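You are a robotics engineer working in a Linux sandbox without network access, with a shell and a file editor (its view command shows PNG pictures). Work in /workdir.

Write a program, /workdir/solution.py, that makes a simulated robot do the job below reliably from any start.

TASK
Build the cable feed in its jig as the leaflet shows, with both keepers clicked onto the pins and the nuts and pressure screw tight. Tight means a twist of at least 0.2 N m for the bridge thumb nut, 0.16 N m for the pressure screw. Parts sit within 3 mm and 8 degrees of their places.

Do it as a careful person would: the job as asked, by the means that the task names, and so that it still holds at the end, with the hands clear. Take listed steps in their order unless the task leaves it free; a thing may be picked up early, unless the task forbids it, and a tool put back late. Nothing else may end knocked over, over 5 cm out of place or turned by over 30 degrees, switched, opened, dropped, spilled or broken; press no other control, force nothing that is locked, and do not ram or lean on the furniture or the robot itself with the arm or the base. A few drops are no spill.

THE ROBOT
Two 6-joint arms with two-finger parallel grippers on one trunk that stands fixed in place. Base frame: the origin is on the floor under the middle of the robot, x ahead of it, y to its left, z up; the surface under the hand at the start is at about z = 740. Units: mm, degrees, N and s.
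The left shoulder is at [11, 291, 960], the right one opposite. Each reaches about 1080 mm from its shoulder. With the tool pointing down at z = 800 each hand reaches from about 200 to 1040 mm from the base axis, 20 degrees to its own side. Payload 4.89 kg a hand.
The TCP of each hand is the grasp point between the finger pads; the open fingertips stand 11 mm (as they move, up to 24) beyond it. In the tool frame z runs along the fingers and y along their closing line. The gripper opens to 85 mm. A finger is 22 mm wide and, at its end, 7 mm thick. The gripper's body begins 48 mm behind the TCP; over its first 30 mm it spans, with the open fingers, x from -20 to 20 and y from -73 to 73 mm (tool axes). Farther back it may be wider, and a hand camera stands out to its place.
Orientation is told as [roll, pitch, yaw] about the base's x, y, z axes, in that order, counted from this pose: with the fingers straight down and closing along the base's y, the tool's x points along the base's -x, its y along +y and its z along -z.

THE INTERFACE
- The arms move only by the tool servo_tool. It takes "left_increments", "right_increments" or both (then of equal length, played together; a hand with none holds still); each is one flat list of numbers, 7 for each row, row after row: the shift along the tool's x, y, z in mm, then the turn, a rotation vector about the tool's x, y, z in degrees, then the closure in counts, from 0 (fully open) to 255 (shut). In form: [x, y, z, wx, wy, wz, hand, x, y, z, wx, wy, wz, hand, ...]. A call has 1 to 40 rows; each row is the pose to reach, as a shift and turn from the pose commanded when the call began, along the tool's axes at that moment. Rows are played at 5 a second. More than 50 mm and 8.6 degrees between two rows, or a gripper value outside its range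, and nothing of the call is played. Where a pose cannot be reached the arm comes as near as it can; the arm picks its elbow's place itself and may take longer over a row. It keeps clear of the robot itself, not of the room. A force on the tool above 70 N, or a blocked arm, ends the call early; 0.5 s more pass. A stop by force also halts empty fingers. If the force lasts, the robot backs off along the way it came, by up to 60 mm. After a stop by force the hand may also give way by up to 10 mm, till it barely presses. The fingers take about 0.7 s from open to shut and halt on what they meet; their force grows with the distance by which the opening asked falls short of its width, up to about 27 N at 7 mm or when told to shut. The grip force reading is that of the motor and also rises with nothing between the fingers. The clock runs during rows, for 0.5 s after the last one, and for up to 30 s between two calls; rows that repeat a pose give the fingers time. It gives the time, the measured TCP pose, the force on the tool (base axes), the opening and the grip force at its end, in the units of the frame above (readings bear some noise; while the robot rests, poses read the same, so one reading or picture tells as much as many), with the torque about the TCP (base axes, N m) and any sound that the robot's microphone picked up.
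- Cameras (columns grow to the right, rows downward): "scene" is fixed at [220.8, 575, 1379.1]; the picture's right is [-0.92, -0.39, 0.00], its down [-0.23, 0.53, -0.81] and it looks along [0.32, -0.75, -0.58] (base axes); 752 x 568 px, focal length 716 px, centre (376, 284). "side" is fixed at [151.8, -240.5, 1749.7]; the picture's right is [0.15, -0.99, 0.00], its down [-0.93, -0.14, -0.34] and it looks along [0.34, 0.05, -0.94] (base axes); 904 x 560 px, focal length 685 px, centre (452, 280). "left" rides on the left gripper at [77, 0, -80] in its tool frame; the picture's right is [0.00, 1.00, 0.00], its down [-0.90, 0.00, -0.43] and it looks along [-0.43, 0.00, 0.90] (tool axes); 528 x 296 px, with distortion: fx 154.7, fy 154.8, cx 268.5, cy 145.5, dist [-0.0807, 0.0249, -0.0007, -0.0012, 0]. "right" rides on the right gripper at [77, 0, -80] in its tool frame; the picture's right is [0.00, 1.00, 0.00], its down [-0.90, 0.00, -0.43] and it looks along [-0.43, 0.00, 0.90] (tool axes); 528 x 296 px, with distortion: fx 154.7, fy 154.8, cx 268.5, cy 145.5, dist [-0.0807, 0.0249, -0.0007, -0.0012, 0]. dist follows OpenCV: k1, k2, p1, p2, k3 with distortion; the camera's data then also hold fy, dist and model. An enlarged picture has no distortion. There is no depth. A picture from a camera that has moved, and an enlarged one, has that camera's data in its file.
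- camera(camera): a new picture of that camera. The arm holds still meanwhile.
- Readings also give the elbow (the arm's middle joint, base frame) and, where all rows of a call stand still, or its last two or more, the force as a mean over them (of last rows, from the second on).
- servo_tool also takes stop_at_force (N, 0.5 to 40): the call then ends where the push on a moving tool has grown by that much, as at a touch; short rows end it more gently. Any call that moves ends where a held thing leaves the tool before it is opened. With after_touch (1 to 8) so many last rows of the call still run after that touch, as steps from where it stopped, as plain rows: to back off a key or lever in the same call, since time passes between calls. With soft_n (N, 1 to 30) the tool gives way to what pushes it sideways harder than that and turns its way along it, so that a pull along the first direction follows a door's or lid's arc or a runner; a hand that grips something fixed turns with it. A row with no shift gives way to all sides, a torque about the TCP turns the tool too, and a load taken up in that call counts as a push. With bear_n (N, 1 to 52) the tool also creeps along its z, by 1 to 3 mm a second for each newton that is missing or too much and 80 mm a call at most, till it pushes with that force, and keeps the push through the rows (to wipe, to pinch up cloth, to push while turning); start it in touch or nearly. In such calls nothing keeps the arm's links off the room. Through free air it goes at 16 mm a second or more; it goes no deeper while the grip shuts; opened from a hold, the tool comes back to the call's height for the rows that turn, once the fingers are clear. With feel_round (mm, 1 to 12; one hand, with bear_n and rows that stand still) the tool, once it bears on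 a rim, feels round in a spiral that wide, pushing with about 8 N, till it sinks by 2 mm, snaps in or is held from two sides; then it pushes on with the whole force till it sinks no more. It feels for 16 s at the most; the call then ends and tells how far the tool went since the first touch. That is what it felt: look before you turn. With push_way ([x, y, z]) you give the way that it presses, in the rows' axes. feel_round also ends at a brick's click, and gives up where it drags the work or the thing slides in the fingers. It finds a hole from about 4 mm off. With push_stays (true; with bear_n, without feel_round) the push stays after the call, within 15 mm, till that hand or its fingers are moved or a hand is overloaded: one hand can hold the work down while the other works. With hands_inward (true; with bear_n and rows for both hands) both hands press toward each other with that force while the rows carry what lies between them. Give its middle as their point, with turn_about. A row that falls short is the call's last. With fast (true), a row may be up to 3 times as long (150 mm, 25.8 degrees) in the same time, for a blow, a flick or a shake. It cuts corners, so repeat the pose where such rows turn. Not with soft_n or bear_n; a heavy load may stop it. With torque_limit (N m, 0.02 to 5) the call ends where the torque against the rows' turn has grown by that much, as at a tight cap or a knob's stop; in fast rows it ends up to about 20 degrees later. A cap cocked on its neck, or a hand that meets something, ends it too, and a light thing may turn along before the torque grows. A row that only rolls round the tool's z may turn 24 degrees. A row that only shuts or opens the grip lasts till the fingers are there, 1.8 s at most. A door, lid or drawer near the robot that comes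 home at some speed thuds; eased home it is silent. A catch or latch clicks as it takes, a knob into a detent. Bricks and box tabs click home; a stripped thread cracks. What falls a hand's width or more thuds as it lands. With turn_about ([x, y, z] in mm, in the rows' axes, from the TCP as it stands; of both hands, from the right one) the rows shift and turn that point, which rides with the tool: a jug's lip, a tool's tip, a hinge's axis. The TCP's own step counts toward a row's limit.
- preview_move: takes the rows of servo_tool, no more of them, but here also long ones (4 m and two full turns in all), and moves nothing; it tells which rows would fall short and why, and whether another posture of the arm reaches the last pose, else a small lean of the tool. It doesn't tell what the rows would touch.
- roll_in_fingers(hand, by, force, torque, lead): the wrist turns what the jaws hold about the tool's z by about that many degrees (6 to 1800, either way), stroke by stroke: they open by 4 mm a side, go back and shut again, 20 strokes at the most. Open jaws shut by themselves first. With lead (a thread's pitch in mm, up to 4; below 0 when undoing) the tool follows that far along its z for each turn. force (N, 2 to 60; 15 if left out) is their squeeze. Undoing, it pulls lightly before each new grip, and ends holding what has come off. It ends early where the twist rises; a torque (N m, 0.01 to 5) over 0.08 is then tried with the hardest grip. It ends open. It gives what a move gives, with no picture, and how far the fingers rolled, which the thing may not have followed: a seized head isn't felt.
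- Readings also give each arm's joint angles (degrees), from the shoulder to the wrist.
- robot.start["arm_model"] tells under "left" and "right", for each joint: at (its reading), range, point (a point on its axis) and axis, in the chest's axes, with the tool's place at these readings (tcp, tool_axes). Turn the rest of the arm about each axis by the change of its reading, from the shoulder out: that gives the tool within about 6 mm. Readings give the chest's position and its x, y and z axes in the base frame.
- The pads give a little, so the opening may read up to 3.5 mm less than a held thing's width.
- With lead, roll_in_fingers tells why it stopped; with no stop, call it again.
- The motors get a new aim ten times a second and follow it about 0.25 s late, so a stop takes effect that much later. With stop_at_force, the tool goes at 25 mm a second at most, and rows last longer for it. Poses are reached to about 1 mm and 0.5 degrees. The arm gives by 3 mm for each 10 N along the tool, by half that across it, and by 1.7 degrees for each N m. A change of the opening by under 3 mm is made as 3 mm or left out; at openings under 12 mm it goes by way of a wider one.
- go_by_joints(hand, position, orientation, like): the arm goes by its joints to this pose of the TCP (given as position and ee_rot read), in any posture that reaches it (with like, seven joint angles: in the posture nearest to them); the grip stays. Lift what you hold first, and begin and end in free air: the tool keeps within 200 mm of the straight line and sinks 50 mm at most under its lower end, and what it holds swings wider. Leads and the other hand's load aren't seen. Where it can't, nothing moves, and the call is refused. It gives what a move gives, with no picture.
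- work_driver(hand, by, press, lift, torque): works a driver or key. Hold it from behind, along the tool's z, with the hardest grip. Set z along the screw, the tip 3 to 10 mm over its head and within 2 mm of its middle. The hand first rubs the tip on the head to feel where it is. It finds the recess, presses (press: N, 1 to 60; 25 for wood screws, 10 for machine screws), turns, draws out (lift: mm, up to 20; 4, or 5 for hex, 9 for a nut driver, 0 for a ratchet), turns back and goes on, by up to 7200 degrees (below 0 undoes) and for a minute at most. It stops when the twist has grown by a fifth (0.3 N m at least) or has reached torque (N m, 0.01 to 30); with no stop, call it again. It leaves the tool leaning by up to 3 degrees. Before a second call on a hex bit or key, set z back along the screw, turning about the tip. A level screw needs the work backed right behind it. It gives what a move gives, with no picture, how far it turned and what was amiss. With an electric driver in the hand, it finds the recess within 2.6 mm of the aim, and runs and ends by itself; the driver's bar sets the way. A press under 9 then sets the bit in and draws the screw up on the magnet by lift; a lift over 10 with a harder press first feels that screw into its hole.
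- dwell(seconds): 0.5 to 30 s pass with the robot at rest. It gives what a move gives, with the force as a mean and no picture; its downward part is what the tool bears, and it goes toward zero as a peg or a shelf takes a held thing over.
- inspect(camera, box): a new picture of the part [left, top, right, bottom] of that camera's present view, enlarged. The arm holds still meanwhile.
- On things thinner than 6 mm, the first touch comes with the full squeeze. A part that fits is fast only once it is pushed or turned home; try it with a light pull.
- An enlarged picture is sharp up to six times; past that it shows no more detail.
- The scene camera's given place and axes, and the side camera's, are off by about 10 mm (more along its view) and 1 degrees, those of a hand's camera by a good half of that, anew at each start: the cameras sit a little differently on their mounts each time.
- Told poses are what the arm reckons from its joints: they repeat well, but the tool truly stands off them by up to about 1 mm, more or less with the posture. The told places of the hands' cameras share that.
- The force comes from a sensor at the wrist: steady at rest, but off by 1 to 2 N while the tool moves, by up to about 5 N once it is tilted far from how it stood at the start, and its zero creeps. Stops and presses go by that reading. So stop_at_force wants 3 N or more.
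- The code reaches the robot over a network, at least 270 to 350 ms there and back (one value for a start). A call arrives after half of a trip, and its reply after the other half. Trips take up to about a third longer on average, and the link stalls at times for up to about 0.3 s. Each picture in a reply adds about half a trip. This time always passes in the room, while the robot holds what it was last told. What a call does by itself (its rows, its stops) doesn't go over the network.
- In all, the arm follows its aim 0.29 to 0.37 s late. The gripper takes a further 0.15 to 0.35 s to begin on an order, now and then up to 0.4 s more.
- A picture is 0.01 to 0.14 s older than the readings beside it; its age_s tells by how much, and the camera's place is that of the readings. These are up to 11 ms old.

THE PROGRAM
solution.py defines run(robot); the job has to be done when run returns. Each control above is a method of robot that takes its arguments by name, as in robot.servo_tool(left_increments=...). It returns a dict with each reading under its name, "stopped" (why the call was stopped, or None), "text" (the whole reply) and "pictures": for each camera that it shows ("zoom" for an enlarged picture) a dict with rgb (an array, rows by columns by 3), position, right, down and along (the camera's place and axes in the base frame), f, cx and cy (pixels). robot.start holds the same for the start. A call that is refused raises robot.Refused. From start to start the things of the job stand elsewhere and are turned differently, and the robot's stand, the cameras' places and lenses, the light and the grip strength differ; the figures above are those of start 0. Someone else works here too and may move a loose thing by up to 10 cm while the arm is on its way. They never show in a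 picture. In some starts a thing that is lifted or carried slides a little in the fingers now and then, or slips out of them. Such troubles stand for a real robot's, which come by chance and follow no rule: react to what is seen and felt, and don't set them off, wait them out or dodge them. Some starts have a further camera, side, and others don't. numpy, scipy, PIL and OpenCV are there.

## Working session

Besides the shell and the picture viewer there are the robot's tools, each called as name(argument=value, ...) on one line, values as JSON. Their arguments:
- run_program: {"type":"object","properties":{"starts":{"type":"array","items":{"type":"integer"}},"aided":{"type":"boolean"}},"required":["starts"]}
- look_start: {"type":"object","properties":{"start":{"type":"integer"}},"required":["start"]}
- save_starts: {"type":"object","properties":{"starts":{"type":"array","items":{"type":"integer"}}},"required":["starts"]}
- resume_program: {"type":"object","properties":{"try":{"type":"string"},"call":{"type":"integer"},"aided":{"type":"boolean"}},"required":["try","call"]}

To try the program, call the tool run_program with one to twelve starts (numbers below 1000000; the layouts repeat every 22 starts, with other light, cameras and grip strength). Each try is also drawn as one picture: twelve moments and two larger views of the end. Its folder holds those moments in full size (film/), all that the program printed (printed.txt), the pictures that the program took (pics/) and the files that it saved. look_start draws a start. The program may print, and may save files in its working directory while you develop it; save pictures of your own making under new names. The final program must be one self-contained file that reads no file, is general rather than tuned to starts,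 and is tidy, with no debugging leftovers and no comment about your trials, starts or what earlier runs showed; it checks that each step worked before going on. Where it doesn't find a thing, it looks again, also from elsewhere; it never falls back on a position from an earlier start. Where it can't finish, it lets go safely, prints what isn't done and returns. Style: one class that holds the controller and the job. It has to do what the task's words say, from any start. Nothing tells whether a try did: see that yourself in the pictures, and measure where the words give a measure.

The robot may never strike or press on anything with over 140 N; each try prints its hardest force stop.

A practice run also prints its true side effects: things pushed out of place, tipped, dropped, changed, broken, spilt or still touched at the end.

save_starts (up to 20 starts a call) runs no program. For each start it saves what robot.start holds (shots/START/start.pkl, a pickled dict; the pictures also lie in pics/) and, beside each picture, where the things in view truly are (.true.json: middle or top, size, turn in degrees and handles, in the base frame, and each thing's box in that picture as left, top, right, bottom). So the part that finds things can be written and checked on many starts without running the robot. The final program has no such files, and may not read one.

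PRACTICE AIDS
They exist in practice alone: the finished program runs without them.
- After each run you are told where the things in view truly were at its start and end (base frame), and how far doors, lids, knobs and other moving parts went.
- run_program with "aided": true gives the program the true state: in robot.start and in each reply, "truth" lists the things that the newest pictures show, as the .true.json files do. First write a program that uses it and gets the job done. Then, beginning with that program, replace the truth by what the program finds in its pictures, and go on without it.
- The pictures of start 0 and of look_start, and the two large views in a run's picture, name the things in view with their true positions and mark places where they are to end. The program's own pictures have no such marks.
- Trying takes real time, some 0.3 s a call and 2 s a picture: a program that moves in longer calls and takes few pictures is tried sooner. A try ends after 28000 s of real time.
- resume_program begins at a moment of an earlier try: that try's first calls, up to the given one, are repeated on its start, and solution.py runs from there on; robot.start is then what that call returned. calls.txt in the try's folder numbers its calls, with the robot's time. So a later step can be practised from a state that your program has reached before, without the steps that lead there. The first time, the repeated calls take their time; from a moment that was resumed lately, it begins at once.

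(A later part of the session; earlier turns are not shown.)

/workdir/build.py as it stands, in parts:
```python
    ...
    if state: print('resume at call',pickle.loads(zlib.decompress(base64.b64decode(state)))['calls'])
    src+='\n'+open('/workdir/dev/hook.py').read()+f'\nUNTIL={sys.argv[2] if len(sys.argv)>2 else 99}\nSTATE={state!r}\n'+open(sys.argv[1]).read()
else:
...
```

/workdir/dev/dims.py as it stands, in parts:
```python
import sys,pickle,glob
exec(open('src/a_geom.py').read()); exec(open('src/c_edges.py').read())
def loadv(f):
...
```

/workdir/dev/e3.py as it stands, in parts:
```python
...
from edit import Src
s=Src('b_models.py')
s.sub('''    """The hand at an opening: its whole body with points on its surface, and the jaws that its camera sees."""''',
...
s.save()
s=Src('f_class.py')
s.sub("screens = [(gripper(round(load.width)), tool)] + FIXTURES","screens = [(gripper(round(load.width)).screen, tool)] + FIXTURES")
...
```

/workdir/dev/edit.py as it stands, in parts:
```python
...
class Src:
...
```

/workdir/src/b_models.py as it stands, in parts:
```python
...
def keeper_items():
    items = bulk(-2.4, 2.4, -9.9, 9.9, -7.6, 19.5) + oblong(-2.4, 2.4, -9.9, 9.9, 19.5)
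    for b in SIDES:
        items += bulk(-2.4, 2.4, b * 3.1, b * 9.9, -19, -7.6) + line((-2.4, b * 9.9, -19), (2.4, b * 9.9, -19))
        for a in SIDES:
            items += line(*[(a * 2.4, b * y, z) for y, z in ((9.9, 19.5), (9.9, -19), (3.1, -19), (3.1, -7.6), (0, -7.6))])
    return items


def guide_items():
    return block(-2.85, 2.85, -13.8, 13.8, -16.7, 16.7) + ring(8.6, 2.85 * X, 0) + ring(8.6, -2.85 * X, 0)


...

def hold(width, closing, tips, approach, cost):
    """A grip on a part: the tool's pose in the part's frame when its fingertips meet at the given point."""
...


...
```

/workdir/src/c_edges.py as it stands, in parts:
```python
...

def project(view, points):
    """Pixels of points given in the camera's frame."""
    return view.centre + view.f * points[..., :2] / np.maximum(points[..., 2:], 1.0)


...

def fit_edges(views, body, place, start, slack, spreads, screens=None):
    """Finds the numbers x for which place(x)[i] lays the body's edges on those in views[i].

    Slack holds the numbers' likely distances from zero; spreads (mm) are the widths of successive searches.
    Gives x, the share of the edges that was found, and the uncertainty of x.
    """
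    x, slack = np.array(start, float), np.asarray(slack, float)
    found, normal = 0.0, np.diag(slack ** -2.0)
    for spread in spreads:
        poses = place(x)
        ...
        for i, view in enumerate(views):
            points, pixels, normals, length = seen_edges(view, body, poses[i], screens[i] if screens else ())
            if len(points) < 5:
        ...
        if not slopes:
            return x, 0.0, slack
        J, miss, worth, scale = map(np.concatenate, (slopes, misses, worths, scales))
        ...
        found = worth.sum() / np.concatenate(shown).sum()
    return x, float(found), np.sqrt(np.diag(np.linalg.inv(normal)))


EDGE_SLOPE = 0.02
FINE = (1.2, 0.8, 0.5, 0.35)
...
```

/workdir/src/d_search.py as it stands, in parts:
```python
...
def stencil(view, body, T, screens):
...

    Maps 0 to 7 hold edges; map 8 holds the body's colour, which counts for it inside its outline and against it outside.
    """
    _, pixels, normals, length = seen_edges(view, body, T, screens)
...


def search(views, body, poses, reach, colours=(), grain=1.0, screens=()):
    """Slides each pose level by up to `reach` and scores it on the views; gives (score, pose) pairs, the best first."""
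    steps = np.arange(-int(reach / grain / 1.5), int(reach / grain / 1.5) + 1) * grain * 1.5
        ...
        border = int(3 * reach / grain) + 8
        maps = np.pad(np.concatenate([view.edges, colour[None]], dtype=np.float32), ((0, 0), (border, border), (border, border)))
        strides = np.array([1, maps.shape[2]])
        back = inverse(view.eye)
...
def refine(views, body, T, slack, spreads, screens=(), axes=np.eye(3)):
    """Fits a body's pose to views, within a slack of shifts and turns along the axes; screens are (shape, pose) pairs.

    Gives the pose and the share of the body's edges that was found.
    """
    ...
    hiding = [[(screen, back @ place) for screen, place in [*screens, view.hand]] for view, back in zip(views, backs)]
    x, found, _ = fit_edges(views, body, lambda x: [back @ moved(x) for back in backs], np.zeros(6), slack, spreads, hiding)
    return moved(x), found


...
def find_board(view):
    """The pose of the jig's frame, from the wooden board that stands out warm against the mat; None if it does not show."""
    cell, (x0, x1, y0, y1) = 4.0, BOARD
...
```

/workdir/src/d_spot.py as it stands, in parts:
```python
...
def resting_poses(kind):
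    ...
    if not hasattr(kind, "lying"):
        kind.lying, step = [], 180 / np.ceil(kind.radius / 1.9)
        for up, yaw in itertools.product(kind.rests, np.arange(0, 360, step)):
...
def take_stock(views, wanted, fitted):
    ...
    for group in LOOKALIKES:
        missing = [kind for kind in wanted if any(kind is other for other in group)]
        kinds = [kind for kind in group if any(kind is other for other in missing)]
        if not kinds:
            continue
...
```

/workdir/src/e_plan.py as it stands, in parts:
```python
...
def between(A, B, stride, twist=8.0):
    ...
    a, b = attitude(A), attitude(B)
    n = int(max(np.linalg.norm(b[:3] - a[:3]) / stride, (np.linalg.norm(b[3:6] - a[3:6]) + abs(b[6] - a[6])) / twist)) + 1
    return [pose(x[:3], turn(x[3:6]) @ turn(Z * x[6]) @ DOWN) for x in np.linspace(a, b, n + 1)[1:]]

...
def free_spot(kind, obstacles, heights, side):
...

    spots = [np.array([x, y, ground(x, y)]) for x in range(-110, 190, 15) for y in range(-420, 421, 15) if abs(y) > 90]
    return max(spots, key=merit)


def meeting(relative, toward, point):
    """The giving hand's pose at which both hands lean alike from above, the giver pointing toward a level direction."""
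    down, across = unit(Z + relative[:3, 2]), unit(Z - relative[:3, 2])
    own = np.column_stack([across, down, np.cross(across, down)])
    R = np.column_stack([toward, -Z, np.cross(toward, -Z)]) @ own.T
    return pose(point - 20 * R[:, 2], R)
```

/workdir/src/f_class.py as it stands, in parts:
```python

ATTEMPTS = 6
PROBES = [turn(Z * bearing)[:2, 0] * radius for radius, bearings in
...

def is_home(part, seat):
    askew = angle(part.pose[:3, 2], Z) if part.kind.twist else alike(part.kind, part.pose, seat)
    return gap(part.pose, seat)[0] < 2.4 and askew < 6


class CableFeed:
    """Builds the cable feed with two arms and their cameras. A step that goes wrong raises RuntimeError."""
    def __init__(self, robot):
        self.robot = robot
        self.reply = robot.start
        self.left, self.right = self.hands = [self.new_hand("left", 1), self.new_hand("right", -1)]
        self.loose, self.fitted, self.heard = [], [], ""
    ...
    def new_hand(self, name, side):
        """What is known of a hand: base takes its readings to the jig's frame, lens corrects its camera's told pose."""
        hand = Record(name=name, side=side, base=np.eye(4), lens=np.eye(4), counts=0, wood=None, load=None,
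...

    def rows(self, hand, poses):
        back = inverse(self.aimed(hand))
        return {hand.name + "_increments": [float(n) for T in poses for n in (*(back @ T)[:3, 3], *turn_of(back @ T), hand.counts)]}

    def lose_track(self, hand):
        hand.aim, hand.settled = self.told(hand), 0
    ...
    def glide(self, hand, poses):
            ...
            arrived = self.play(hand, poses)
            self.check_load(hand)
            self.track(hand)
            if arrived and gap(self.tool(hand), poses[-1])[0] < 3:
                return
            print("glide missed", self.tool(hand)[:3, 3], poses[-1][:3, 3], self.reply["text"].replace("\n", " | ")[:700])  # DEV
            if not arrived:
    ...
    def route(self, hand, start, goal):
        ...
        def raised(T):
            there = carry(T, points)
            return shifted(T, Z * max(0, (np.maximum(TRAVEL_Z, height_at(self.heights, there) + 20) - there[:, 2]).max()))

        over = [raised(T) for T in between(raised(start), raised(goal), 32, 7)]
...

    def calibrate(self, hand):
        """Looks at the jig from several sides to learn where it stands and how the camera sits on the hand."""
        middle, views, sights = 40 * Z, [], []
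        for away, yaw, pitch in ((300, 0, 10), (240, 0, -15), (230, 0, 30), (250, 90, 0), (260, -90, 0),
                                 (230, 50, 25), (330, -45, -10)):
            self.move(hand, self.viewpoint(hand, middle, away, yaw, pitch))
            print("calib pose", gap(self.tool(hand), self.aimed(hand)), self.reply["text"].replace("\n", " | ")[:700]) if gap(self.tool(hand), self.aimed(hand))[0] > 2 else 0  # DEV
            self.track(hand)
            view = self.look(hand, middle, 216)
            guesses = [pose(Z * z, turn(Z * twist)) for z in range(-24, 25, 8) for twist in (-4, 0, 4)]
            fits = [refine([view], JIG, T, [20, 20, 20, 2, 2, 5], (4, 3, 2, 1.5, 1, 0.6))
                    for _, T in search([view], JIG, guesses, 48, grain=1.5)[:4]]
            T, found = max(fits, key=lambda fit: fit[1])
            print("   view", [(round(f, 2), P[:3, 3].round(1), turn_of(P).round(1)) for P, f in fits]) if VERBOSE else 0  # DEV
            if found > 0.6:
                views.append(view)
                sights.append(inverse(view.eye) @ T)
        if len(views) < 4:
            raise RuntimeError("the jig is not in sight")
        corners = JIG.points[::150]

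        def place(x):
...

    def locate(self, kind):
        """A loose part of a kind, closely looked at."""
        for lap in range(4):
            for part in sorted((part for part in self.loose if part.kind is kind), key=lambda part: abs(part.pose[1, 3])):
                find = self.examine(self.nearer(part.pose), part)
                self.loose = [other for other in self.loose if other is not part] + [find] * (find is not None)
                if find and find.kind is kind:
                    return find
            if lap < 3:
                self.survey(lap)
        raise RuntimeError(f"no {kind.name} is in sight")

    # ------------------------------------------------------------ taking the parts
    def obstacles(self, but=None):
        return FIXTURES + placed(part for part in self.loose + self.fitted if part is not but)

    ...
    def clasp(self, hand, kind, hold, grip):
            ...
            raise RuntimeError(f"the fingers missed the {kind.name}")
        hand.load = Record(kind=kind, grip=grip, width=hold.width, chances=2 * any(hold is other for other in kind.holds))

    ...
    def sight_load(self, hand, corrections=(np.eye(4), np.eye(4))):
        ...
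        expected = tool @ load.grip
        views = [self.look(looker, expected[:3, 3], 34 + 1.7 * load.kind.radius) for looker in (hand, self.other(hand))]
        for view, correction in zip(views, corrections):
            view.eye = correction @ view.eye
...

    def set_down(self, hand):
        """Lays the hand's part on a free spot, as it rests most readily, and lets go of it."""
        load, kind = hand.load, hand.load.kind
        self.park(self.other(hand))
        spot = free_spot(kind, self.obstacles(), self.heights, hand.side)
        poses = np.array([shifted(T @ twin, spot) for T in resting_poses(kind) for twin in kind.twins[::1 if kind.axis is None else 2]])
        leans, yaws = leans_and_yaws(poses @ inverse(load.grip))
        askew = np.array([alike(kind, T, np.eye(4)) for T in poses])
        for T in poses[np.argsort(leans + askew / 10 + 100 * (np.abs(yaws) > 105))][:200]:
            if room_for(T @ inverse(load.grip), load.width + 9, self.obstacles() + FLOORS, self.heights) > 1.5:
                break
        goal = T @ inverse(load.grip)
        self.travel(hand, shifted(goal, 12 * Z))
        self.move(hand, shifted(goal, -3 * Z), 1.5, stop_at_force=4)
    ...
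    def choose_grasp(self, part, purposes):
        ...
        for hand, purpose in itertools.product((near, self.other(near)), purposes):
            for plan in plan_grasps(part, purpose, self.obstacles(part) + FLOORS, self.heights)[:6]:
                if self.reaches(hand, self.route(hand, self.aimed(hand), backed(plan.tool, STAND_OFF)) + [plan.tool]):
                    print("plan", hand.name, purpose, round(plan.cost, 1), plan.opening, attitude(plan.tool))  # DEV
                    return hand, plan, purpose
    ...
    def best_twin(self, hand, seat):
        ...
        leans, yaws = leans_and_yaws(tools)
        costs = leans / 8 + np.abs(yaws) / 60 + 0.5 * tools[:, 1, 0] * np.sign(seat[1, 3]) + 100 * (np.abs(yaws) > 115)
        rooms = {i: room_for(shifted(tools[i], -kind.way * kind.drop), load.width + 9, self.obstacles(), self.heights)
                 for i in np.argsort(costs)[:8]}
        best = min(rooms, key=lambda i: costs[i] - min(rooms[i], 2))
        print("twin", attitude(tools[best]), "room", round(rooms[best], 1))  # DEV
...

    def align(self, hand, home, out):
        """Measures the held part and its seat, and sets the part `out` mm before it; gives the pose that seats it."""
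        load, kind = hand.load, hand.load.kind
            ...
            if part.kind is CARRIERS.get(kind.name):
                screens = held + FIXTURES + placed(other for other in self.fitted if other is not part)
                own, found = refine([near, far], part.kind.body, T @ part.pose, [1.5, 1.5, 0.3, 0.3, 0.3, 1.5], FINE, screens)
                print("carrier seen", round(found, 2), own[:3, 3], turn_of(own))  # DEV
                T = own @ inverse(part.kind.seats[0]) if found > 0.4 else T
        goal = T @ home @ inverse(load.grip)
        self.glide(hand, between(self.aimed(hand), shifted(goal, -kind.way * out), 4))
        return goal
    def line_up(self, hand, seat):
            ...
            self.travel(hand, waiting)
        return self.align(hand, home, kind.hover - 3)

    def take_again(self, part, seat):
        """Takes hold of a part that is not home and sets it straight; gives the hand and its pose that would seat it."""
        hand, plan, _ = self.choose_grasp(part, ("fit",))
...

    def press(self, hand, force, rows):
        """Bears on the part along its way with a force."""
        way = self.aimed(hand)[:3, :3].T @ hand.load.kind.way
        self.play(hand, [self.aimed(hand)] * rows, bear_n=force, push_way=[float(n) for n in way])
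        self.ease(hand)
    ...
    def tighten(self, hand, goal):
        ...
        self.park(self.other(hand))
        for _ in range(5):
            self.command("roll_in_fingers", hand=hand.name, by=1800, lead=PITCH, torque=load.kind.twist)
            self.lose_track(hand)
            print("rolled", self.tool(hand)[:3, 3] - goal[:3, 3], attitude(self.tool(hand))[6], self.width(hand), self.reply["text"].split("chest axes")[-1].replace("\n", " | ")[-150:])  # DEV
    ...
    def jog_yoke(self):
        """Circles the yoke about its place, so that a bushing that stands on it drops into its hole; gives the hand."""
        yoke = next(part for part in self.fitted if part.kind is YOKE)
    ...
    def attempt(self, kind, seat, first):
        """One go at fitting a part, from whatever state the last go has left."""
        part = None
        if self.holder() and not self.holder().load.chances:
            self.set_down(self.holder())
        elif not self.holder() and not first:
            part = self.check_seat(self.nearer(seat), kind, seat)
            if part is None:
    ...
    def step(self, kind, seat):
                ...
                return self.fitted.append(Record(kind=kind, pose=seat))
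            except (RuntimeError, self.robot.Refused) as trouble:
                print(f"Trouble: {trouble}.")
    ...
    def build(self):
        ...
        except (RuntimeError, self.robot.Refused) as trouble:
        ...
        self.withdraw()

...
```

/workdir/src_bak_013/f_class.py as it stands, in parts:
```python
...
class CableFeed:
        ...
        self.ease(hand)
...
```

```bash
cd /workdir && cat > dev/e4.py <<'E'
import sys; sys.path.insert(0,'/workdir/dev')
from edit import Src
# ---- models
b=Src('b_models.py')
b.sub('''            items += line(*[(a * 2.4, b * y, z) for y, z in ((9.9, 19.5), (9.9, -19), (3.1, -19), (3.1, -7.6), (0, -7.6))])
''','''            items += line(*[(a * 2.4, b * y, z) for y, z in fork])
''')
b.sub('''    items = bulk(-2.4, 2.4, -9.9, 9.9, -7.6, 19.5) + oblong(-2.4, 2.4, -9.9, 9.9, 19.5)
''','''    items = bulk(-2.4, 2.4, -9.9, 9.9, -7.6, 19.5) + oblong(-2.4, 2.4, -9.9, 9.9, 19.5)
    fork = [(9.9, 19.5), (9.9, -19), (3.1, -19), (3.1, -7.6), (0, -7.6)]
''')
b.sub('''def guide_items():''','''def sleeve_items():
    return rod(9.9, -27, 27) + ring(5.4, 27 * Z) + ring(5.4, -27 * Z)


def guide_items():''')
i=b.t.index('def hold(width'); b.t=b.t[:i]+'''def hold(width, closing, tips, approach, cost, fits):
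    """A grip on a part: the tool's pose in the part's frame when its fingertips meet at the given point."""
    frame = np.column_stack([np.cross(closing, approach), closing, approach])
    return Record(width=width, tool=pose(tips - finger_reach(width) * approach, frame), cost=cost, fits=fits,
                  free=None, onward=None)


def fitting_holds(width, closing, *tips):
    """The grips that a part can be fitted with, the deep and central ones being the best."""
    return [hold(width, closing, np.array(at), -Z, 0.6 * (at[2] - tips[0][2]) + 0.15 * abs(at[1]), True) for at in tips]


def passing_holds(*sites):
    """Grips from all sides on sites, each a width, a closing line and a middle, by which a part can be handed over."""
    holds = []
    for site, lean, aside, depth in itertools.product(sites, range(0, 360, 15), (0, -6, 6), (10, 6, 3.5, 1.8)):
        width, closing, middle = site
        approach = turn(closing * lean) @ np.roll(closing, 1)
        tips = middle + depth * approach + aside * np.cross(closing, approach)
        holds += [hold(width, a * closing, tips, approach, 0.3 * (10 - depth) + 0.2 * abs(aside), False) for a in SIDES]
    return holds


def alike(kind, A, B):
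    """The angle between two poses of a part, but for the turns that leave it the same."""
    relative = A[:3, :3].T @ B[:3, :3]
    twins = kind.twins[:, :3, :3]
    if kind.axis is None:
        return np.degrees(np.arccos(np.clip((np.einsum("nij,ij->n", twins, relative).max() - 1) / 2, -1, 1)))
    return np.degrees(np.arccos(np.clip((twins @ kind.axis @ (relative @ kind.axis)).max(), -1, 1)))


def resting_poses(kind):
    """The ways in which a part can lie on a level surface at the origin."""
    poses, step = [], 180 / np.ceil(kind.radius / 1.9)
    for up, yaw in itertools.product(kind.rests, np.arange(0, 360, step)):
        T = pose(R=turn(Z * yaw) @ swing(up, Z))
        if all(alike(kind, T, other) > 0.4 * step for other in poses):
            poses.append(shifted(T, -Z * carry(T, kind.body.skin)[:, 2].min()))
    return poses


def part_kind(name, items, colours, rests, seats, holds, sites, hover, drop=0.0, catch=0.0, twist=0.0, way=-Z,
              axis=None, turns=(Z * 180,), homes=()):
    """A kind of part.

    Rests are its directions that may point up when it lies loose; homes are the places that the holders have for it.
    It goes into its seats along its way, from as far off as hover, and is let go as far off as drop.
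    A snap or a thread takes it as far off as catch; a thread is tight from twist (N m) on.
    Turns, and any turn about its axis, leave it the same.
    """
    body = shape(items, 1.0)
    body.skin = skin(body, 3)
    spins = [np.eye(3)] if axis is None else [turn(axis * 15 * k) for k in range(24)]
    kind = Record(name=name, body=body, outline=shape(items, 2.5), radius=np.linalg.norm(body.skin, axis=1).max(),
                  twins=np.array([pose(R=turn(vector) @ R) for vector in (0 * Z, *turns) for R in spins]), axis=axis,
                  colours=colours.split(), rests=rests, holds=fitting_holds(*holds), catches=passing_holds(*sites),
                  seats=[pose(seat) for seat in seats], homes=[pose(home) for home in homes],
                  hover=hover, drop=drop, catch=catch, twist=twist, way=way)
    kind.lying = resting_poses(kind)
    return kind


def both(x, y, z):
    return [(x, y, z), (x, -y, z)]


ROLLER = part_kind(
    "lower roller", roller_items(False), "grey black red", rests=(Z, X), seats=both(0, PIN_Y, 30.2),
    holds=(20, X, (0, 0, 7), (0, 0, 10)), sites=[(36, Y, 0 * Z)], hover=39, drop=8, axis=X)
PIN = part_kind(
    "axle pin", pin_items(), "grey black", rests=((-1, 0, 13), X), seats=both(-0.5, PIN_Y, 31),
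    holds=(16, Y, (-36.5, 0, -6), (-36.5, 0, -3.5)), sites=[(8, Y, 10 * X), (8, Y, -10 * X), (16, Y, -33 * X)],
    hover=70, catch=53, way=X, axis=X, turns=(), homes=[(14, 125, 13), (14, 175, 13)])
KEEPER = part_kind(
    "pin keeper", keeper_items(), "yellow", rests=(Z, X, Y, -Z), seats=both(28.2, PIN_Y, 41.7),
    holds=(20, Y, (0, 0, 6)), sites=[(20, Y, -9 * Z), (5, X, -7 * Z), (20, Y, 12 * Z), (38.5, Z, 0 * Z)],
    hover=30, catch=4, homes=[(-9.5, 235, 19.5), (-9.5, 293, 19.5)])
SLEEVE = part_kind(
    "spring sleeve", sleeve_items(), "blue", rests=(Z, X), seats=both(0, POST_Y, 37),
    holds=(20, X, (0, 0, 15), (0, 0, 20)), sites=[(20, X, -13 * Z), (54, Z, 0 * Z)],
    hover=128, drop=10, axis=Z, turns=(X * 180,))
GUIDE = part_kind(
    "cable guide", guide_items(), "copper", rests=(Z, X, Y), seats=[(18, 0, 46.8), (-18, 0, 46.8)],
    holds=(5.7, X, (0, 0, 8)), sites=[(27.6, Y, -10 * Z), (5.7, X, -10 * Z), (33.4, Z, 0 * Z)],
    hover=22, drop=7.5, turns=(Z * 180, X * 180, Y * 180), homes=[(60, 235, 17), (60, 293, 17)])
YOKE = part_kind(
    "roller yoke", yoke_items(), "grey black", rests=(Z, -Z, X), seats=[(0, 0, 72)],
    holds=(46, X, (0, 0, -4), (0, 0, 0)), sites=[(46, X, 40 * Y), (16, Z, 44 * Y + 12 * X)], hover=74)
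TOP_ROLLER = part_kind(
    "top roller", roller_items(True), "grey black red", rests=(Z, (14, 0, 10)), seats=[(0, 0, 74.6)],
    holds=(20, X, (0, 0, 7), (0, 0, 10)), sites=[(35, Y, 0 * Z)], hover=31, axis=X)
BUSHING = part_kind(
    "post bushing", bushing_items(), "copper", rests=(Z, -Z, (15, 0, 4)), seats=both(0, POST_Y, 77.8),
    holds=(22, X, (0, 0, 4.5), (0, 0, 7)), sites=[(13.4, X, -8 * Z), (22, X, 7.5 * Z)],
    hover=73, catch=17, axis=Z, turns=())
HOOD = part_kind(
    "roller hood", hood_items(), "red", rests=(Z, -Z, X, Y), seats=[(0, 0, 90.6)],
    holds=(32, X, (0, 0, -4), (0, 0, 2), *both(0, 15, -4), *both(0, 15, 2)),
    sites=[(32, X, 26 * Y), (20, Z, 24 * Y + 6 * X), (66, Y, 0 * Z)], hover=23)
BRIDGE = part_kind(
    "feed bridge", bridge_items(), "black", rests=(Z, -Z, X), seats=[(0, 0, 111.2)],
    holds=(26, X, (0, 0, -3.5), (0, 0, -1)), sites=[(26, X, 40 * Y), (10, Z, 36 * Y + 4 * X)],
    hover=33, homes=[(85, -185, 11)])
NUT = part_kind(
    "thumb nut", nut_items(), "yellow", rests=(Z, -Z, X), seats=both(0, POST_Y, 124.2),
    holds=(26, X, (0, 0, -3), (0, 0, 1)), sites=[(26, X, -5 * Z), (16, Z, 0 * Z)],
    hover=23, catch=7, twist=0.2, axis=Z, turns=())
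SCREW = part_kind(
    "pressure screw", screw_items(), "black", rests=(Z, -Z, (25, 0, 13)), seats=[(0, 0, 132.6)],
    holds=(35, Y, (0, 0, -6), (0, 0, -2)), sites=[(8, X, -24 * Z), (35, Y, 0 * Z)],
    hover=27, catch=9.5, twist=0.16, turns=[Z * 60 * k for k in range(1, 6)])

LEAFLET = (ROLLER, PIN, KEEPER, SLEEVE, GUIDE, YOKE, TOP_ROLLER, BUSHING, HOOD, BRIDGE, NUT, SCREW)
STEPS = [(kind, seat) for kind in LEAFLET for seat in kind.seats]
LOOKALIKES = ((BRIDGE,), (YOKE,), (SCREW,), (HOOD,), (SLEEVE,), (ROLLER, TOP_ROLLER), (PIN,), (NUT, KEEPER),
              (BUSHING, GUIDE))
CARRIERS = {TOP_ROLLER.name: YOKE, HOOD.name: YOKE, SCREW.name: BRIDGE}
PITCH = 1.25
'''
b.save()
# ---- edges, search
c=Src('c_edges.py'); c.save()
d=Src('d_search.py')
d.sub('''    Maps 0 to 7 hold edges; map 8 holds the body's colour, which counts for it inside its outline and against it outside.
''','''    Maps 0 to 7 hold edges; map 8 holds the body's colour, which counts for it inside its outline, against it outside.
''')
d.sub('''"""Slides each pose level by up to `reach` and scores it on the views; gives (score, pose) pairs, the best first."""''','''"""Slides each pose level by up to `reach` and scores it on the views; gives (score, pose) pairs, best first."""''')
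d.sub('''        maps = np.pad(np.concatenate([view.edges, colour[None]], dtype=np.float32), ((0, 0), (border, border), (border, border)))
''','''        maps = np.concatenate([view.edges, colour[None]], dtype=np.float32)
        maps = np.pad(maps, ((0, 0), (border, border), (border, border)))
''')
d.sub('''"""Fits a body's pose to views, within a slack of shifts and turns along the axes; screens are (shape, pose) pairs.

    Gives the pose and the share of the body's edges that was found.''','''"""Fits a body's pose to views, within a slack of shifts and turns along the axes.

    Screens are (shape, pose) pairs. Gives the pose and the share of the body's edges that was found.''')
d.sub('''    x, found, _ = fit_edges(views, body, lambda x: [back @ moved(x) for back in backs], np.zeros(6), slack, spreads, hiding)
    return moved(x), found
''','''    x, found = fit_edges(views, body, lambda x: [back @ moved(x) for back in backs], [0] * 6, slack, spreads, hiding)
    return moved(x), found


def find_jig(view):
    """The jig's pose in a view whose place is only roughly known, and the share of its edges that was found."""
    guesses = [pose(Z * z, turn(Z * twist)) for z in range(-24, 25, 8) for twist in (-4, 0, 4)]
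    fits = [refine([view], JIG, T, [20, 20, 20, 2, 2, 5], (4, 3, 2, 1.5, 1, 0.6))
            for _, T in search([view], JIG, guesses, 48, grain=1.5)[:4]]
    return max(fits, key=lambda fit: fit[1])


def reconcile(views, jigs):
    """The corrections of the camera's pose on the hand and of the jig's pose that make views of the jig agree.

    Jigs are the poses at which the views show it. Also gives the share of its edges that was found.
    """
    def place(x):
        return [inverse(view.eye @ nudge(x[:6])) @ nudge(x[6:]) for view in views]

    def misses(x):
        return np.ravel([carry(view.eye @ T, corners) - carry(seen, corners)
                         for view, T, seen in zip(views, place(x), jigs)])

    corners, slack = JIG.points[::150], [15, 15, 25, 2, 2, 2, 50, 50, 20, 0.2, 0.2, 9]
    hiding = [[(view.hand[0], inverse(view.eye) @ view.hand[1])] for view in views]
    x = least_squares(misses, np.zeros(12), loss="soft_l1").x
    x, found = fit_edges(views, JIG, place, x, slack, (1.5, 1, 0.7, 0.5), hiding)
    return nudge(x[:6]), nudge(x[6:]), found
''')
d.sub('''"""The pose of the jig's frame, from the wooden board that stands out warm against the mat; None if it does not show."""''','''"""The pose of the jig's frame, from the wooden board that stands out warm against the mat; else None."""''')
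d.save()
c=Src('c_edges.py')
c.sub("    Gives x, the share of the edges that was found, and the uncertainty of x.","    Gives x and the share of the edges that was found.")
c.sub("""    x, slack = np.array(start, float), np.asarray(slack, float)
    found, normal = 0.0, np.diag(slack ** -2.0)
""","""    x, slack, found = np.array(start, float), np.asarray(slack, float), 0.0
""")
c.sub("seen_edges(view, body, poses[i], screens[i] if screens else ())","seen_edges(view, body, poses[i], screens[i])")
c.sub("spreads, screens=None):","spreads, screens):")
c.sub("return x, 0.0, slack","return x, 0.0")
c.sub("return x, float(found), np.sqrt(np.diag(np.linalg.inv(normal)))","return x, float(found)")
i=c.t.index('EDGE_SLOPE = 0.02'); tail=c.t[i:]; c.t=c.t[:i].rstrip('\n')+'\n'
c.sub('''def project(view''',tail+'\n\ndef project(view')
c.save()
s=Src('d_spot.py')
s.drop('alike'); s.drop('resting_poses'); s.sub('resting_poses(kind)','kind.lying',0)
s.sub('''    missing = [kind for kind in wanted if any(kind is other for other in group)]
        kinds = [kind for kind in group if any(kind is other for other in missing)]
''','''    missing = [kind for kind in wanted if kind in group]
        kinds = [kind for kind in group if kind in missing]
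''')
s.save()
p=Src('e_plan.py')
p.sub('''    n = int(max(np.linalg.norm(b[:3] - a[:3]) / stride, (np.linalg.norm(b[3:6] - a[3:6]) + abs(b[6] - a[6])) / twist)) + 1
''','''    shift, lean, yaw = map(np.linalg.norm, np.split(b - a, (3, 6)))
    n = int(max(shift / stride, (lean + yaw) / twist)) + 1
''')
p.swap('plan_grasps','''
def is_free(kind, hold):
    """Whether the hand in a hold keeps off the part, but for its pads."""
    if hold.free is None:
        hold.free = clearance(carry(hold.tool, gripper(round(hold.width)).skin), [(kind.body, np.eye(4))]) > -0.7
    return hold.free


def onward_cost(kind, hold):
    """How awkward it is to hand a part over from a hold."""
    if hold.onward is None:
        costs = (other.cost / 2 + max(angle(T[:3, 2], Z) - 90, 0) / 5
                 for other, T in receptions(kind, inverse(hold.tool), hold.width))
        hold.onward = next(costs, np.inf)
    return hold.onward


def plan_grasps(part, purpose, obstacles, heights):
    """The best ways of taking a part in order to "fit", "pass" or "shift" it: holds, tool poses and openings."""
    kind = part.kind
    holds = kind.holds if purpose == "fit" else kind.catches
    tools = (part.pose @ kind.twins[:, None] @ np.array([hold.tool for hold in holds])).reshape(-1, 4, 4)
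    leans, yaws = leans_and_yaws(tools)
    costs = np.tile([hold.cost for hold in holds], len(kind.twins)) + leans / 8 + np.abs(yaws) / 60
    costs += 12 * np.abs(tools[:, 2, 1]) * (purpose != "fit")
    bottom = carry(part.pose, kind.body.skin)[:, 2].min()
    costs[(leans > 52) | (np.abs(yaws) > 112) | (tools[:, 2, 3] < bottom + 12)] = np.inf
    plans, tried = [], set()
    for i in np.argsort(costs):
        hold, T = holds[i % len(holds)], tools[i]
        if not np.isfinite(costs[i]) or len(tried) > 1500 or sum(plan.cost < costs[i] for plan in plans) > 2:
            break
        mark = (T.round(1) + 0.0).tobytes()
        if mark in tried:
            continue
        tried.add(mark)
        least = room_for(T, hold.width, obstacles, heights) if is_free(kind, hold) else 0
        cost = costs[i] + (onward_cost(kind, hold) if purpose == "pass" and least > 1.5 else 0)
        if least <= 1.5 or not np.isfinite(cost):
            continue
        way = [backed(T, by) for by in (0, 10, 25)] + [shifted(backed(T, STAND_OFF), Z * by) for by in (0, 40, 100)]
        for play in (14, 8):
            room = min(least, *(room_for(step, hold.width + play, obstacles, heights) for step in way))
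            if room > 1.5:
                plans.append(Record(hold=hold, tool=T, opening=hold.width + play,
                                    cost=cost + 2 * max(4 - room, 0) + (14 - play) / 4))
    return sorted(plans, key=lambda plan: plan.cost)
''')
p.sub('''    spots = [np.array([x, y, ground(x, y)]) for x in range(-110, 190, 15) for y in range(-420, 421, 15) if abs(y) > 90]
    return max(spots, key=merit)
''','''    spots = [np.array([x, y, ground(x, y)]) for x in range(-110, 190, 15) for y in range(-420, 421, 15) if abs(y) > 90]
    return max(spots, key=merit)


def laying_pose(load, spot, obstacles, heights):
    """The tool pose that lays a held part on a spot, in a way that it rests if the hand has room for that."""
    kind = load.kind
    twins = kind.twins[::1 if kind.axis is None else 2]
    poses = np.array([shifted(T @ twin, spot) for T in kind.lying for twin in twins])
    tools = poses @ inverse(load.grip)
    leans, yaws = leans_and_yaws(tools)
    for i in np.argsort(leans + [alike(kind, T, np.eye(4)) / 10 for T in poses]):
        if leans[i] < 50 and abs(yaws[i]) < 105 and room_for(tools[i], load.width + 9, obstacles, heights) > 1.5:
            return tools[i]
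    depth = max(carry(load.grip, kind.body.skin)[:, 2].max(), finger_reach(load.width) + 2)
    return pose(spot + depth * Z, DOWN)
''')
p.sub('''"""The giving hand's pose at which both hands lean alike from above, the giver pointing toward a level direction."""''','''"""The giving hand's pose at which both hands lean alike from above, the giver heading in a level direction."""''')
p.save()
# ---- class
f=Src('f_class.py')
f.sub('ATTEMPTS = 6','ATTEMPTS = 8\nMARGINS = (1.5, 1.5, 1.5, 1.5, 1.25, 1.12)')
f.swap('is_home','''
def is_home(part, seat):
    off = np.maximum(part.pose[:3, 3] - seat[:3, 3], (-np.inf, -np.inf, 0))
    askew = angle(part.pose[:3, 2], Z) if part.kind.twist else alike(part.kind, part.pose, seat)
    return np.linalg.norm(off) < 2.4 and askew < 6
''')
f.sub('''        self.robot = robot
        self.reply = robot.start
''','''        self.robot, self.reply = robot, robot.start
        self.troubles = RuntimeError, ValueError, robot.Refused
''')
f.sub('except (RuntimeError, self.robot.Refused) as','except self.troubles as',0)
f.sub('''"""What is known of a hand: base takes its readings to the jig's frame, lens corrects its camera's told pose."""''','''"""What is known of a hand: base takes its readings to the jig's frame, lens mends its camera's told pose."""''')
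f.swap('rows','''
    def rows(self, hand, poses):
        steps = [inverse(self.aimed(hand)) @ T for T in poses]
        return {f"{hand.name}_increments": [float(n) for T in steps for n in (*T[:3, 3], *turn_of(T), hand.counts)]}
''')
f.sub('''            return shifted(T, Z * max(0, (np.maximum(TRAVEL_Z, height_at(self.heights, there) + 20) - there[:, 2]).max()))
''','''            lack = np.maximum(TRAVEL_Z, height_at(self.heights, there) + 20) - there[:, 2]
            return shifted(T, Z * max(0, lack.max()))
''')
f.swap('calibrate','''
    def calibrate(self, hand):
        """Looks at the jig from several sides to learn where it stands and how the camera sits on the hand."""
        for lap in range(3):
            views, jigs = [], []
            for away, yaw, pitch in ((300, 0, 10), (240, 0, -15), (230, 0, 30), (250, 90, 0), (260, -90, 0),
                                     (230, 50, 25), (330, -45, -10)):
                self.move(hand, self.viewpoint(hand, 40 * Z, away + 25 * lap, yaw * (1 - lap / 5), pitch - 6 * lap))
                self.track(hand)
                view = self.look(hand, 40 * Z, 216 + 30 * lap)
                T, found = find_jig(view)
                if found > 0.6 - 0.05 * lap:
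                    views.append(view)
                    jigs.append(T)
            lens, T, found = reconcile(views, jigs) if len(views) > 3 else (None, None, 0)
            print("calib", hand.name, len(views), round(found, 2), lens is not None and (lens[:3, 3], turn_of(lens), (inverse(hand.base) @ T)[:3, 3]))  # DEV
            if found > 0.62 - 0.04 * lap:
                hand.lens, hand.base = lens, inverse(T) @ hand.base
                return
        raise RuntimeError("the jig is not clearly in sight")
''')
f.swap('examine','''
    def examine(self, part):
        """Looks at a loose part closely from two sides; notes and gives what lies there, or None."""
        hand, spot, views = self.nearer(part.pose), part.pose[:3, 3], []
        self.park(self.other(hand))
        for offset in ((0, -90, 0), (-50, 90, 0)):
            self.travel(hand, shifted(self.viewpoint(hand, spot, 270), offset))
            views.append(self.look(hand, spot, 60 + 1.9 * part.kind.radius))
        group = next(group for group in LOOKALIKES if part.kind in group)
        finds = [recognise(views, kind, spot[:2], 9, 0.6, [part.pose] * (kind is part.kind)) for kind in group]
        find = polish(views, likeliest(finds))
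        print("examine", part.kind.name, "->", find.kind.name, find.pose[:3, 3], find.pose[2, :3], round(find.score, 2), round(find.found, 2))  # DEV
        self.loose = without(self.loose, part)
        if find.score < 0.62 or find.found < 0.45:
            return None
        self.loose.append(find)
        return find
''')
f.swap('locate','''
    def locate(self, kind):
        """A loose part of a kind, closely looked at."""
        for lap in range(4):
            for part in sorted((p for p in self.loose if p.kind is kind), key=lambda part: abs(part.pose[1, 3])):
                find = self.examine(part)
                if find and find.kind is kind:
                    return find
            if lap < 3:
                self.survey(lap)
        raise RuntimeError(f"no {kind.name} is in sight")
''')
f.sub('''def is_home(''','''def without(parts, part):
    return [other for other in parts if other is not part]


def is_home(''')
f.sub("placed(part for part in self.loose + self.fitted if part is not but)","placed(without(self.loose + self.fitted, but))")
f.sub("self.loose = [other for other in self.loose if other is not part]\n","self.loose = without(self.loose, part)\n")
f.sub("placed(other for other in self.fitted if other is not part)","placed(without(self.fitted, part))")
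f.sub("chances=2 * any(hold is other for other in kind.holds))","chances=2 * hold.fits)")
f.sub('''        views = [self.look(looker, expected[:3, 3], 34 + 1.7 * load.kind.radius) for looker in (hand, self.other(hand))]
''','''        views = [self.look(eye, expected[:3, 3], 34 + 1.7 * load.kind.radius) for eye in (hand, self.other(hand))]
''')
f.swap('set_down','''
    def set_down(self, hand):
        """Lays the hand's part on a free spot, as it rests most readily, and lets go of it."""
        load = hand.load
        self.park(self.other(hand))
        spot = free_spot(load.kind, self.obstacles() + PIN_LANE, self.heights, hand.side)
        goal = laying_pose(load, spot, self.obstacles() + FLOORS, self.heights)
        self.travel(hand, shifted(goal, (10 + load.kind.radius / 2) * Z))
        self.move(hand, shifted(goal, -3 * Z), 1.5, stop_at_force=4)
        print("set down", spot, attitude(goal), (goal @ load.grip)[2, :3], self.tool(hand)[:3, 3] - goal[:3, 3])  # DEV
        self.loose.append(Record(kind=load.kind, pose=goal @ load.grip))
        self.let_go(hand)
''')
f.sub('''                if self.reaches(hand, self.route(hand, self.aimed(hand), backed(plan.tool, STAND_OFF)) + [plan.tool]):
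''','''                way = self.route(hand, self.aimed(hand), backed(plan.tool, STAND_OFF))
                if self.reaches(hand, way + [plan.tool]):
''')
f.swap('take','''
    def pick_up(self, part, purposes):
        """Lifts a loose part; gives the hand and the first of the purposes that it could be taken for."""
        hand, plan, purpose = self.choose_grasp(part, purposes)
        self.grasp(hand, part, plan)
        self.glide(hand, between(self.aimed(hand), shifted(self.aimed(hand), 24 * Z), 8))
        return hand, purpose

    def clear_lane(self):
        """Lays aside the loose parts that lie where the hand has to pass with a pin."""
        for part in [p for p in self.loose if clearance(carry(p.pose, p.kind.body.skin), PIN_LANE) < 3]:
            find = self.examine(part)
            if find is None:
                raise RuntimeError(f"the {part.kind.name} is no longer where it was")
            self.set_down(self.pick_up(find, ("fit", "shift"))[0])

    def take(self, kind):
        """Gets a part of a kind into a hand, held the way it is to be fitted; gives that hand."""
        if kind is PIN:
            self.clear_lane()
        for _ in range(3):
            hand, purpose = self.pick_up(self.locate(kind), ("fit", "pass", "shift"))
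            if purpose != "shift":
                return hand if purpose == "fit" else self.hand_over(hand)
            self.set_down(hand)
        raise RuntimeError(f"the {kind.name} cannot be taken the right way")
''')
f.sub('''        costs = leans / 8 + np.abs(yaws) / 60 + 0.5 * tools[:, 1, 0] * np.sign(seat[1, 3]) + 100 * (np.abs(yaws) > 115)
        rooms = {i: room_for(shifted(tools[i], -kind.way * kind.drop), load.width + 9, self.obstacles(), self.heights)
                 for i in np.argsort(costs)[:8]}
''','''        costs = leans / 8 + np.abs(yaws) / 60 + 100 * (np.abs(yaws) > 115) + 0.5 * tools[:, 1, 0] * np.sign(seat[1, 3])
        rooms = {i: room_for(shifted(tools[i], -kind.way * kind.drop), load.width + 9, self.obstacles(), self.heights)
                 for i in np.argsort(costs)[:8]}
''')
f.sub('''"""Measures the held part and its seat, and sets the part `out` mm before it; gives the pose that seats it."""''','''"""Measures the held part and its seat, and sets the part close before it; gives the pose that seats it."""''')
f.sub("def align(self, hand, home, out):","def align(self, hand, home):")
f.sub("shifted(goal, -kind.way * out), 4))","shifted(goal, -kind.way * (kind.hover - 3)), 4))")
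f.sub("self.align(hand, home, kind.hover - 3)","self.align(hand, home)")
f.sub('''                own, found = refine([near, far], part.kind.body, T @ part.pose, [1.5, 1.5, 0.3, 0.3, 0.3, 1.5], FINE, screens)
''','''                slack = [1.5, 1.5, 0.3, 0.3, 0.3, 1.5]
                own, found = refine([near, far], part.kind.body, T @ part.pose, slack, FINE, screens)
''')
f.sub('''"""Takes hold of a part that is not home and sets it straight; gives the hand and its pose that would seat it."""''','''"""Takes hold of a part that is not home and sets it straight; gives the hand and its pose that seats it."""''')
f.sub('''    def press(self, hand, force, rows):''','''    def press(self, hand, force, rows, **options):''')
f.sub("push_way=[float(n) for n in way])","push_way=[float(n) for n in way], **options)")
f.sub('''            self.check_load(hand)
            short = self.shortfall(hand, goal)
''','''            self.check_load(hand)
            if kind is GUIDE and self.shortfall(hand, goal) > kind.drop + 2:
                self.press(hand, 6, 3, feel_round=2.5)
            short = self.shortfall(hand, goal)
''')
f.sub('''        for _ in range(5):
            self.command("roll_in_fingers", hand=hand.name, by=1800, lead=PITCH, torque=load.kind.twist)
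''','''        for margin in MARGINS:
            self.command("roll_in_fingers", hand=hand.name, by=1800, lead=PITCH, torque=margin * load.kind.twist)
''')
f.sub('''        """Circles the yoke about its place, so that a bushing that stands on it drops into its hole; gives the hand."""''','''        """Circles the yoke about its place, so that a bushing on it drops into its hole; gives the hand."""''')
f.sub('''        part = None
        if self.holder() and not self.holder().load.chances:
            self.set_down(self.holder())
        elif not self.holder() and not first:
''','''        holder, part = self.holder(), None
        if holder and not (holder.load.chances and holder.load.kind is kind):
            self.set_down(holder)
        elif not holder and not first:
''')
f.sub('''            print(f"Stopped: {trouble}. Not fitted: {', '.join(kind.name for kind, _ in STEPS[len(self.fitted):])}.")
''','''            names = ", ".join(kind.name for kind, _ in STEPS[len(self.fitted):])
            print(f"Stopped: {trouble}. Not fitted: {names}.")
''')
f.save()
E
python3 dev/e4.py && python3 build.py && awk 'length>120{print FNR": "length": "$0}' solution.py; python3 -c "import solution"; python3 -m pyflakes solution.py 2>&1 | head; grep -n "j.heard\|j.robot=" dev/hook.py
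```

```text
python3.13: No module named pyflakes
47:        j=cls.__new__(cls); j.robot=Counter(robot); j.robot.n=st['calls']; j.n=st['n']; j.heard=''
```

```bash
cd /workdir && export OMP_NUM_THREADS=1 OPENBLAS_NUM_THREADS=1 && sed -i "s/j.n=st\['n'\]; j.heard=''/j.n=st['n']; j.heard=''; j.troubles=(RuntimeError,ValueError,robot.Refused)/" dev/hook.py && time python3 dev/t_calib.py 01 runs/017_start41 2>&1 | cut -c1-220; cat dev/t_plan.py | head -40; cat dev/t_survey.py | head -40
```

```text
runs/017_start41 board [606.87  52.03 757.  ] [0. 0. 0.]
calib l 7 0.79 (array([-10.01,  -0.14,  -5.32]), array([-0.14,  0.07,  0.85]), array([609.64,  43.51, 757.29]))
runs/017_start41 board [599.62  71.52 757.  ] [0. 0. 0.]
calib r 7 0.79 (array([-1.22,  4.74, 22.29]), array([0.04, 0.22, 0.27]), array([609.35,  45.65, 757.14]))
from lib import *
from t_survey import ALL
import os
for s in sys.argv[1:]:
    f=f'/tmp/stock{s}.pkl'
    if not os.path.exists(f):
        V=[loadv(f) for f in sorted(glob.glob(f'runs/011_start{s}/v*_survey.pkl'))]
        P,tk=take_stock(V,ALL,[]); pickle.dump(([(p.kind.name,p.pose,p.score) for p in P],tk),open(f,'wb'))
    P,tk=pickle.load(open(f,'rb')); K={k.name:k for k in ALL}
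    P=[Record(kind=K[n],pose=put_down(K[n],T),score=c) for n,T,c in P]; H=heights_of(tk)
    print('start',s,len(P))
    for kind,_ in STEPS:
        c=[p for p in P if p.kind is kind]
        if not c: print('  missing',kind.name); continue
        p=c[0]; P=[q for q in P if q is not p]
        obs=FIXTURES+FLOORS+[(q.kind.body,q.pose) for q in P]
        t0=time.process_time(); L=plan_grasps(p,'fit',obs,H); how='direct'
        if not L: L=plan_grasps(p,'pass',obs,H); how='PASS'
        if not L: L=plan_grasps(p,'shift',obs,H); how='SHIFT '+str(free_spot(kind,obs[:2]+obs[3:],H,-1))
        if how=='direct' and L[0].cost<2.5: continue
        print('  ',kind.name,p.pose[:3,3].round(),p.pose[2,:3].round(2),how,len(L),[(round(l.cost,1),l.opening,attitude(l.tool)[3:].round()) for l in L[:1]],
          round(angle(L[0].hold.onward[1][:3,2],Z)) if how=='PASS' and L else '','%.1fs'%(time.process_time()-t0),flush=True)
from lib import *
import lib
ALL=[k for k,_ in STEPS]
def truth(s):
    T=pickle.load(open(f'runs/011_start{s}/truth.pkl','rb')); b=[t for t in T if t['name']=='feed bridge'][0]['centre']
    J=np.array([b[0]-85,b[1]+185,757.]); return [(t['name'].replace('bridge thumb','thumb'),t['centre']-J,t) for t in T]
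if __name__=='__main__':
  lib.VERBOSE=len(sys.argv)==2
  for s in sys.argv[1:]:
    V=[loadv(f) for f in sorted(glob.glob(f'runs/011_start{s}/v*_survey.pkl'))]
    t0=time.process_time(); P,tk=take_stock(V,ALL,[])
    bad=[]
    for n,c,t in truth(s):
        d=min([np.linalg.norm(carry(p.pose,p.kind.body.bounds.mean(0))-c) for p in P if p.kind.name==n],default=99)
        if d>4.5: bad.append((n,c.round(),round(d)))
    print(s,len(P),f'{time.process_time()-t0:.0f}s','min',min((round(p.score,2),p.kind.name) for p in P),bad,flush=True)
    if lib.VERBOSE: tile([draw(v,[(p.kind.outline,p.pose) for p in P]) for v in V],3)
real	0m20.979s
user	0m17.832s
sys	0m3.070s
```

```bash
cd /workdir && sed -i 's/for z in range(-24, 25, 8) for twist/for z in range(-32, 33, 8) for twist/' src/d_search.py && sed -i 's/round(angle(L\[0\].hold.onward\[1\]\[:3,2\],Z))/round(L[0].hold.onward,1)/' dev/t_plan.py && export OMP_NUM_THREADS=1 OPENBLAS_NUM_THREADS=1 && python3 dev/t_plan.py 4 19 2>&1 | cut -c1-200 && python3 - <<'E'
import sys; sys.path.insert(0,'dev')
from lib import *
H=heights_of(np.zeros((len(GRID_X),len(GRID_Y))))
for k in LEAFLET:
    for h in (k.holds[0],k.catches[5]):
        t=time.time(); load=Record(kind=k,grip=inverse(h.tool),width=h.width)
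        spot=free_spot(k,FIXTURES+PIN_LANE,H,1); g=laying_pose(load,spot,FIXTURES+FLOORS,H)
        print(k.name,spot,attitude(g),(g@load.grip)[2,:3],round(float_of(k,g@load.grip),1),round(time.time()-t,1))
E
python3 build.py dev/h_job.py
```

```text
start 4 19
   post bushing [ 172. -152.   -5.] [ 0. -0. -1.] PASS 375 [(np.float64(16.9), 27.4, array([ -0., -15.,   0.,  -0.]))] 15.0 4.7s
   roller hood [ -87. -346.    5.] [ 0.18 -0.28  0.94] direct 6 [(np.float64(3.3), 46, array([19., -1.,  0., 55.]))]  0.0s
start 19 19
   lower roller [-180.   63.   -7.] [1. 0. 0.] PASS 24 [(np.float64(1.2), 50, array([0., 0., 0., 0.]))] 0.0 0.5s
   post bushing [ -30. -343.   -7.] [-0.    0.97  0.26] SHIFT [ -65. -375.  -17.] 8 [(np.float64(2.2), 36, array([ 0., -0.,  0., 84.]))]  5.1s
   feed bridge [  87. -185.   11.] [0. 0. 1.] direct 4 [(np.float64(7.4), 34, array([  0.,   0.,   0., -90.]))]  0.0s
lower roller [-65. 390. -17.] [-65.   390.    31.86   0.     0.     0.   -90.  ] [0. 0. 1.] 0.0 0.1
lower roller [-65. 390. -17.] [-65.   390.    20.16   0.     0.     0.    -0.  ] [ 0.  0. -1.] 0.0 0.1
axle pin [-65. 405. -17.] [-100.   405.     9.8    0.     4.4    0.     0. ] [-0.08  0.    1.  ] 0.0 0.1
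axle pin [-65. 405. -17.] [ -62.43  416.27    8.76   -4.29    0.98    0.   -102.86] [-0.08  0.   -1.  ] 0.0 0.1
pin keeper [-65. 390. -17.] [-65.   390.    32.02   0.     0.     0.     0.  ] [0. 0. 1.] 0.0 0.1
pin keeper [-65. 390. -17.] [-65.   390.    32.02   0.     0.     0.     0.  ] [ 0.  0. -1.] 0.0 0.1
spring sleeve [-65. 390. -17.] [-65.   390.    49.02   0.     0.     0.   -90.  ] [0. 0. 1.] 0.0 0.1
spring sleeve [-65. 390. -17.] [-55.81 380.81  13.31   0.     0.     0.   -45.  ] [ 0. -1. -0.] -0.1 0.1
cable guide [-65. 390. -17.] [-65.   390.    31.84   0.     0.     0.   -90.  ] [0. 0. 1.] 0.0 0.1
cable guide [-65. 390. -17.] [-65.   390.    29.79   0.     0.     0.     0.  ] [-0.  0. -1.] 0.0 0.1
roller yoke [145. 420. -17.] [145.   420.     8.45   0.     0.     0.   -90.  ] [0. 0. 1.] 0.0 0.0
roller yoke [145. 420. -17.] [145.   420.    30.95   0.     0.     0.     0.  ] [ 0. -1.  0.] 0.0 0.0
top roller [-65. 390. -17.] [-65.   390.    31.46   0.     0.     0.   -90.  ] [0. 0. 1.] 0.0 0.1
top roller [-65. 390. -17.] [-65.   390.    19.86   0.     0.     0.    -0.  ] [ 0.  0. -1.] 0.0 0.1
post bushing [-65. 375. -17.] [-65.   375.    23.43   0.     0.     0.   -90.  ] [0. 0. 1.] 0.0 0.1
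post bushing [-65. 375. -17.] [-51.94 375.    10.59   0.    14.93   0.    -0.  ] [ 0.   -0.97  0.26] -0.1 0.1
roller hood [-65. 405. -17.] [-65.   405.    12.23   0.     0.     0.   -90.  ] [0. 0. 1.] 0.0 0.1
roller hood [-65. 405. -17.] [-65.   405.     9.73   0.     0.     0.   -90.  ] [ 0. -1.  0.] 0.0 0.1
feed bridge [145. 420. -17.] [145.   420.     8.21   0.     0.     0.   -90.  ] [0. 0. 1.] 0.0 0.1
feed bridge [145. 420. -17.] [145.   420.    33.21   0.     0.     0.     0.  ] [ 0. -1.  0.] 0.0 0.0
thumb nut [-65. 375. -17.] [-65.   375.    11.71   0.     0.     0.   -90.  ] [0. 0. 1.] 0.0 0.1
thumb nut [-65. 375. -17.] [-60.   375.    15.92   0.     0.     0.     0.  ] [ 0. -1.  0.] -0.1 0.1
pressure screw [-65. 390. -17.] [-65.   390.    31.63   0.     0.     0.     0.  ] [0. 0. 1.] 0.0 0.1
pressure screw [-65. 390. -17.] [-65.   390.    21.04   0.     0.     0.     0.  ] [ 0. -1.  0.] 0.0 0.1
```

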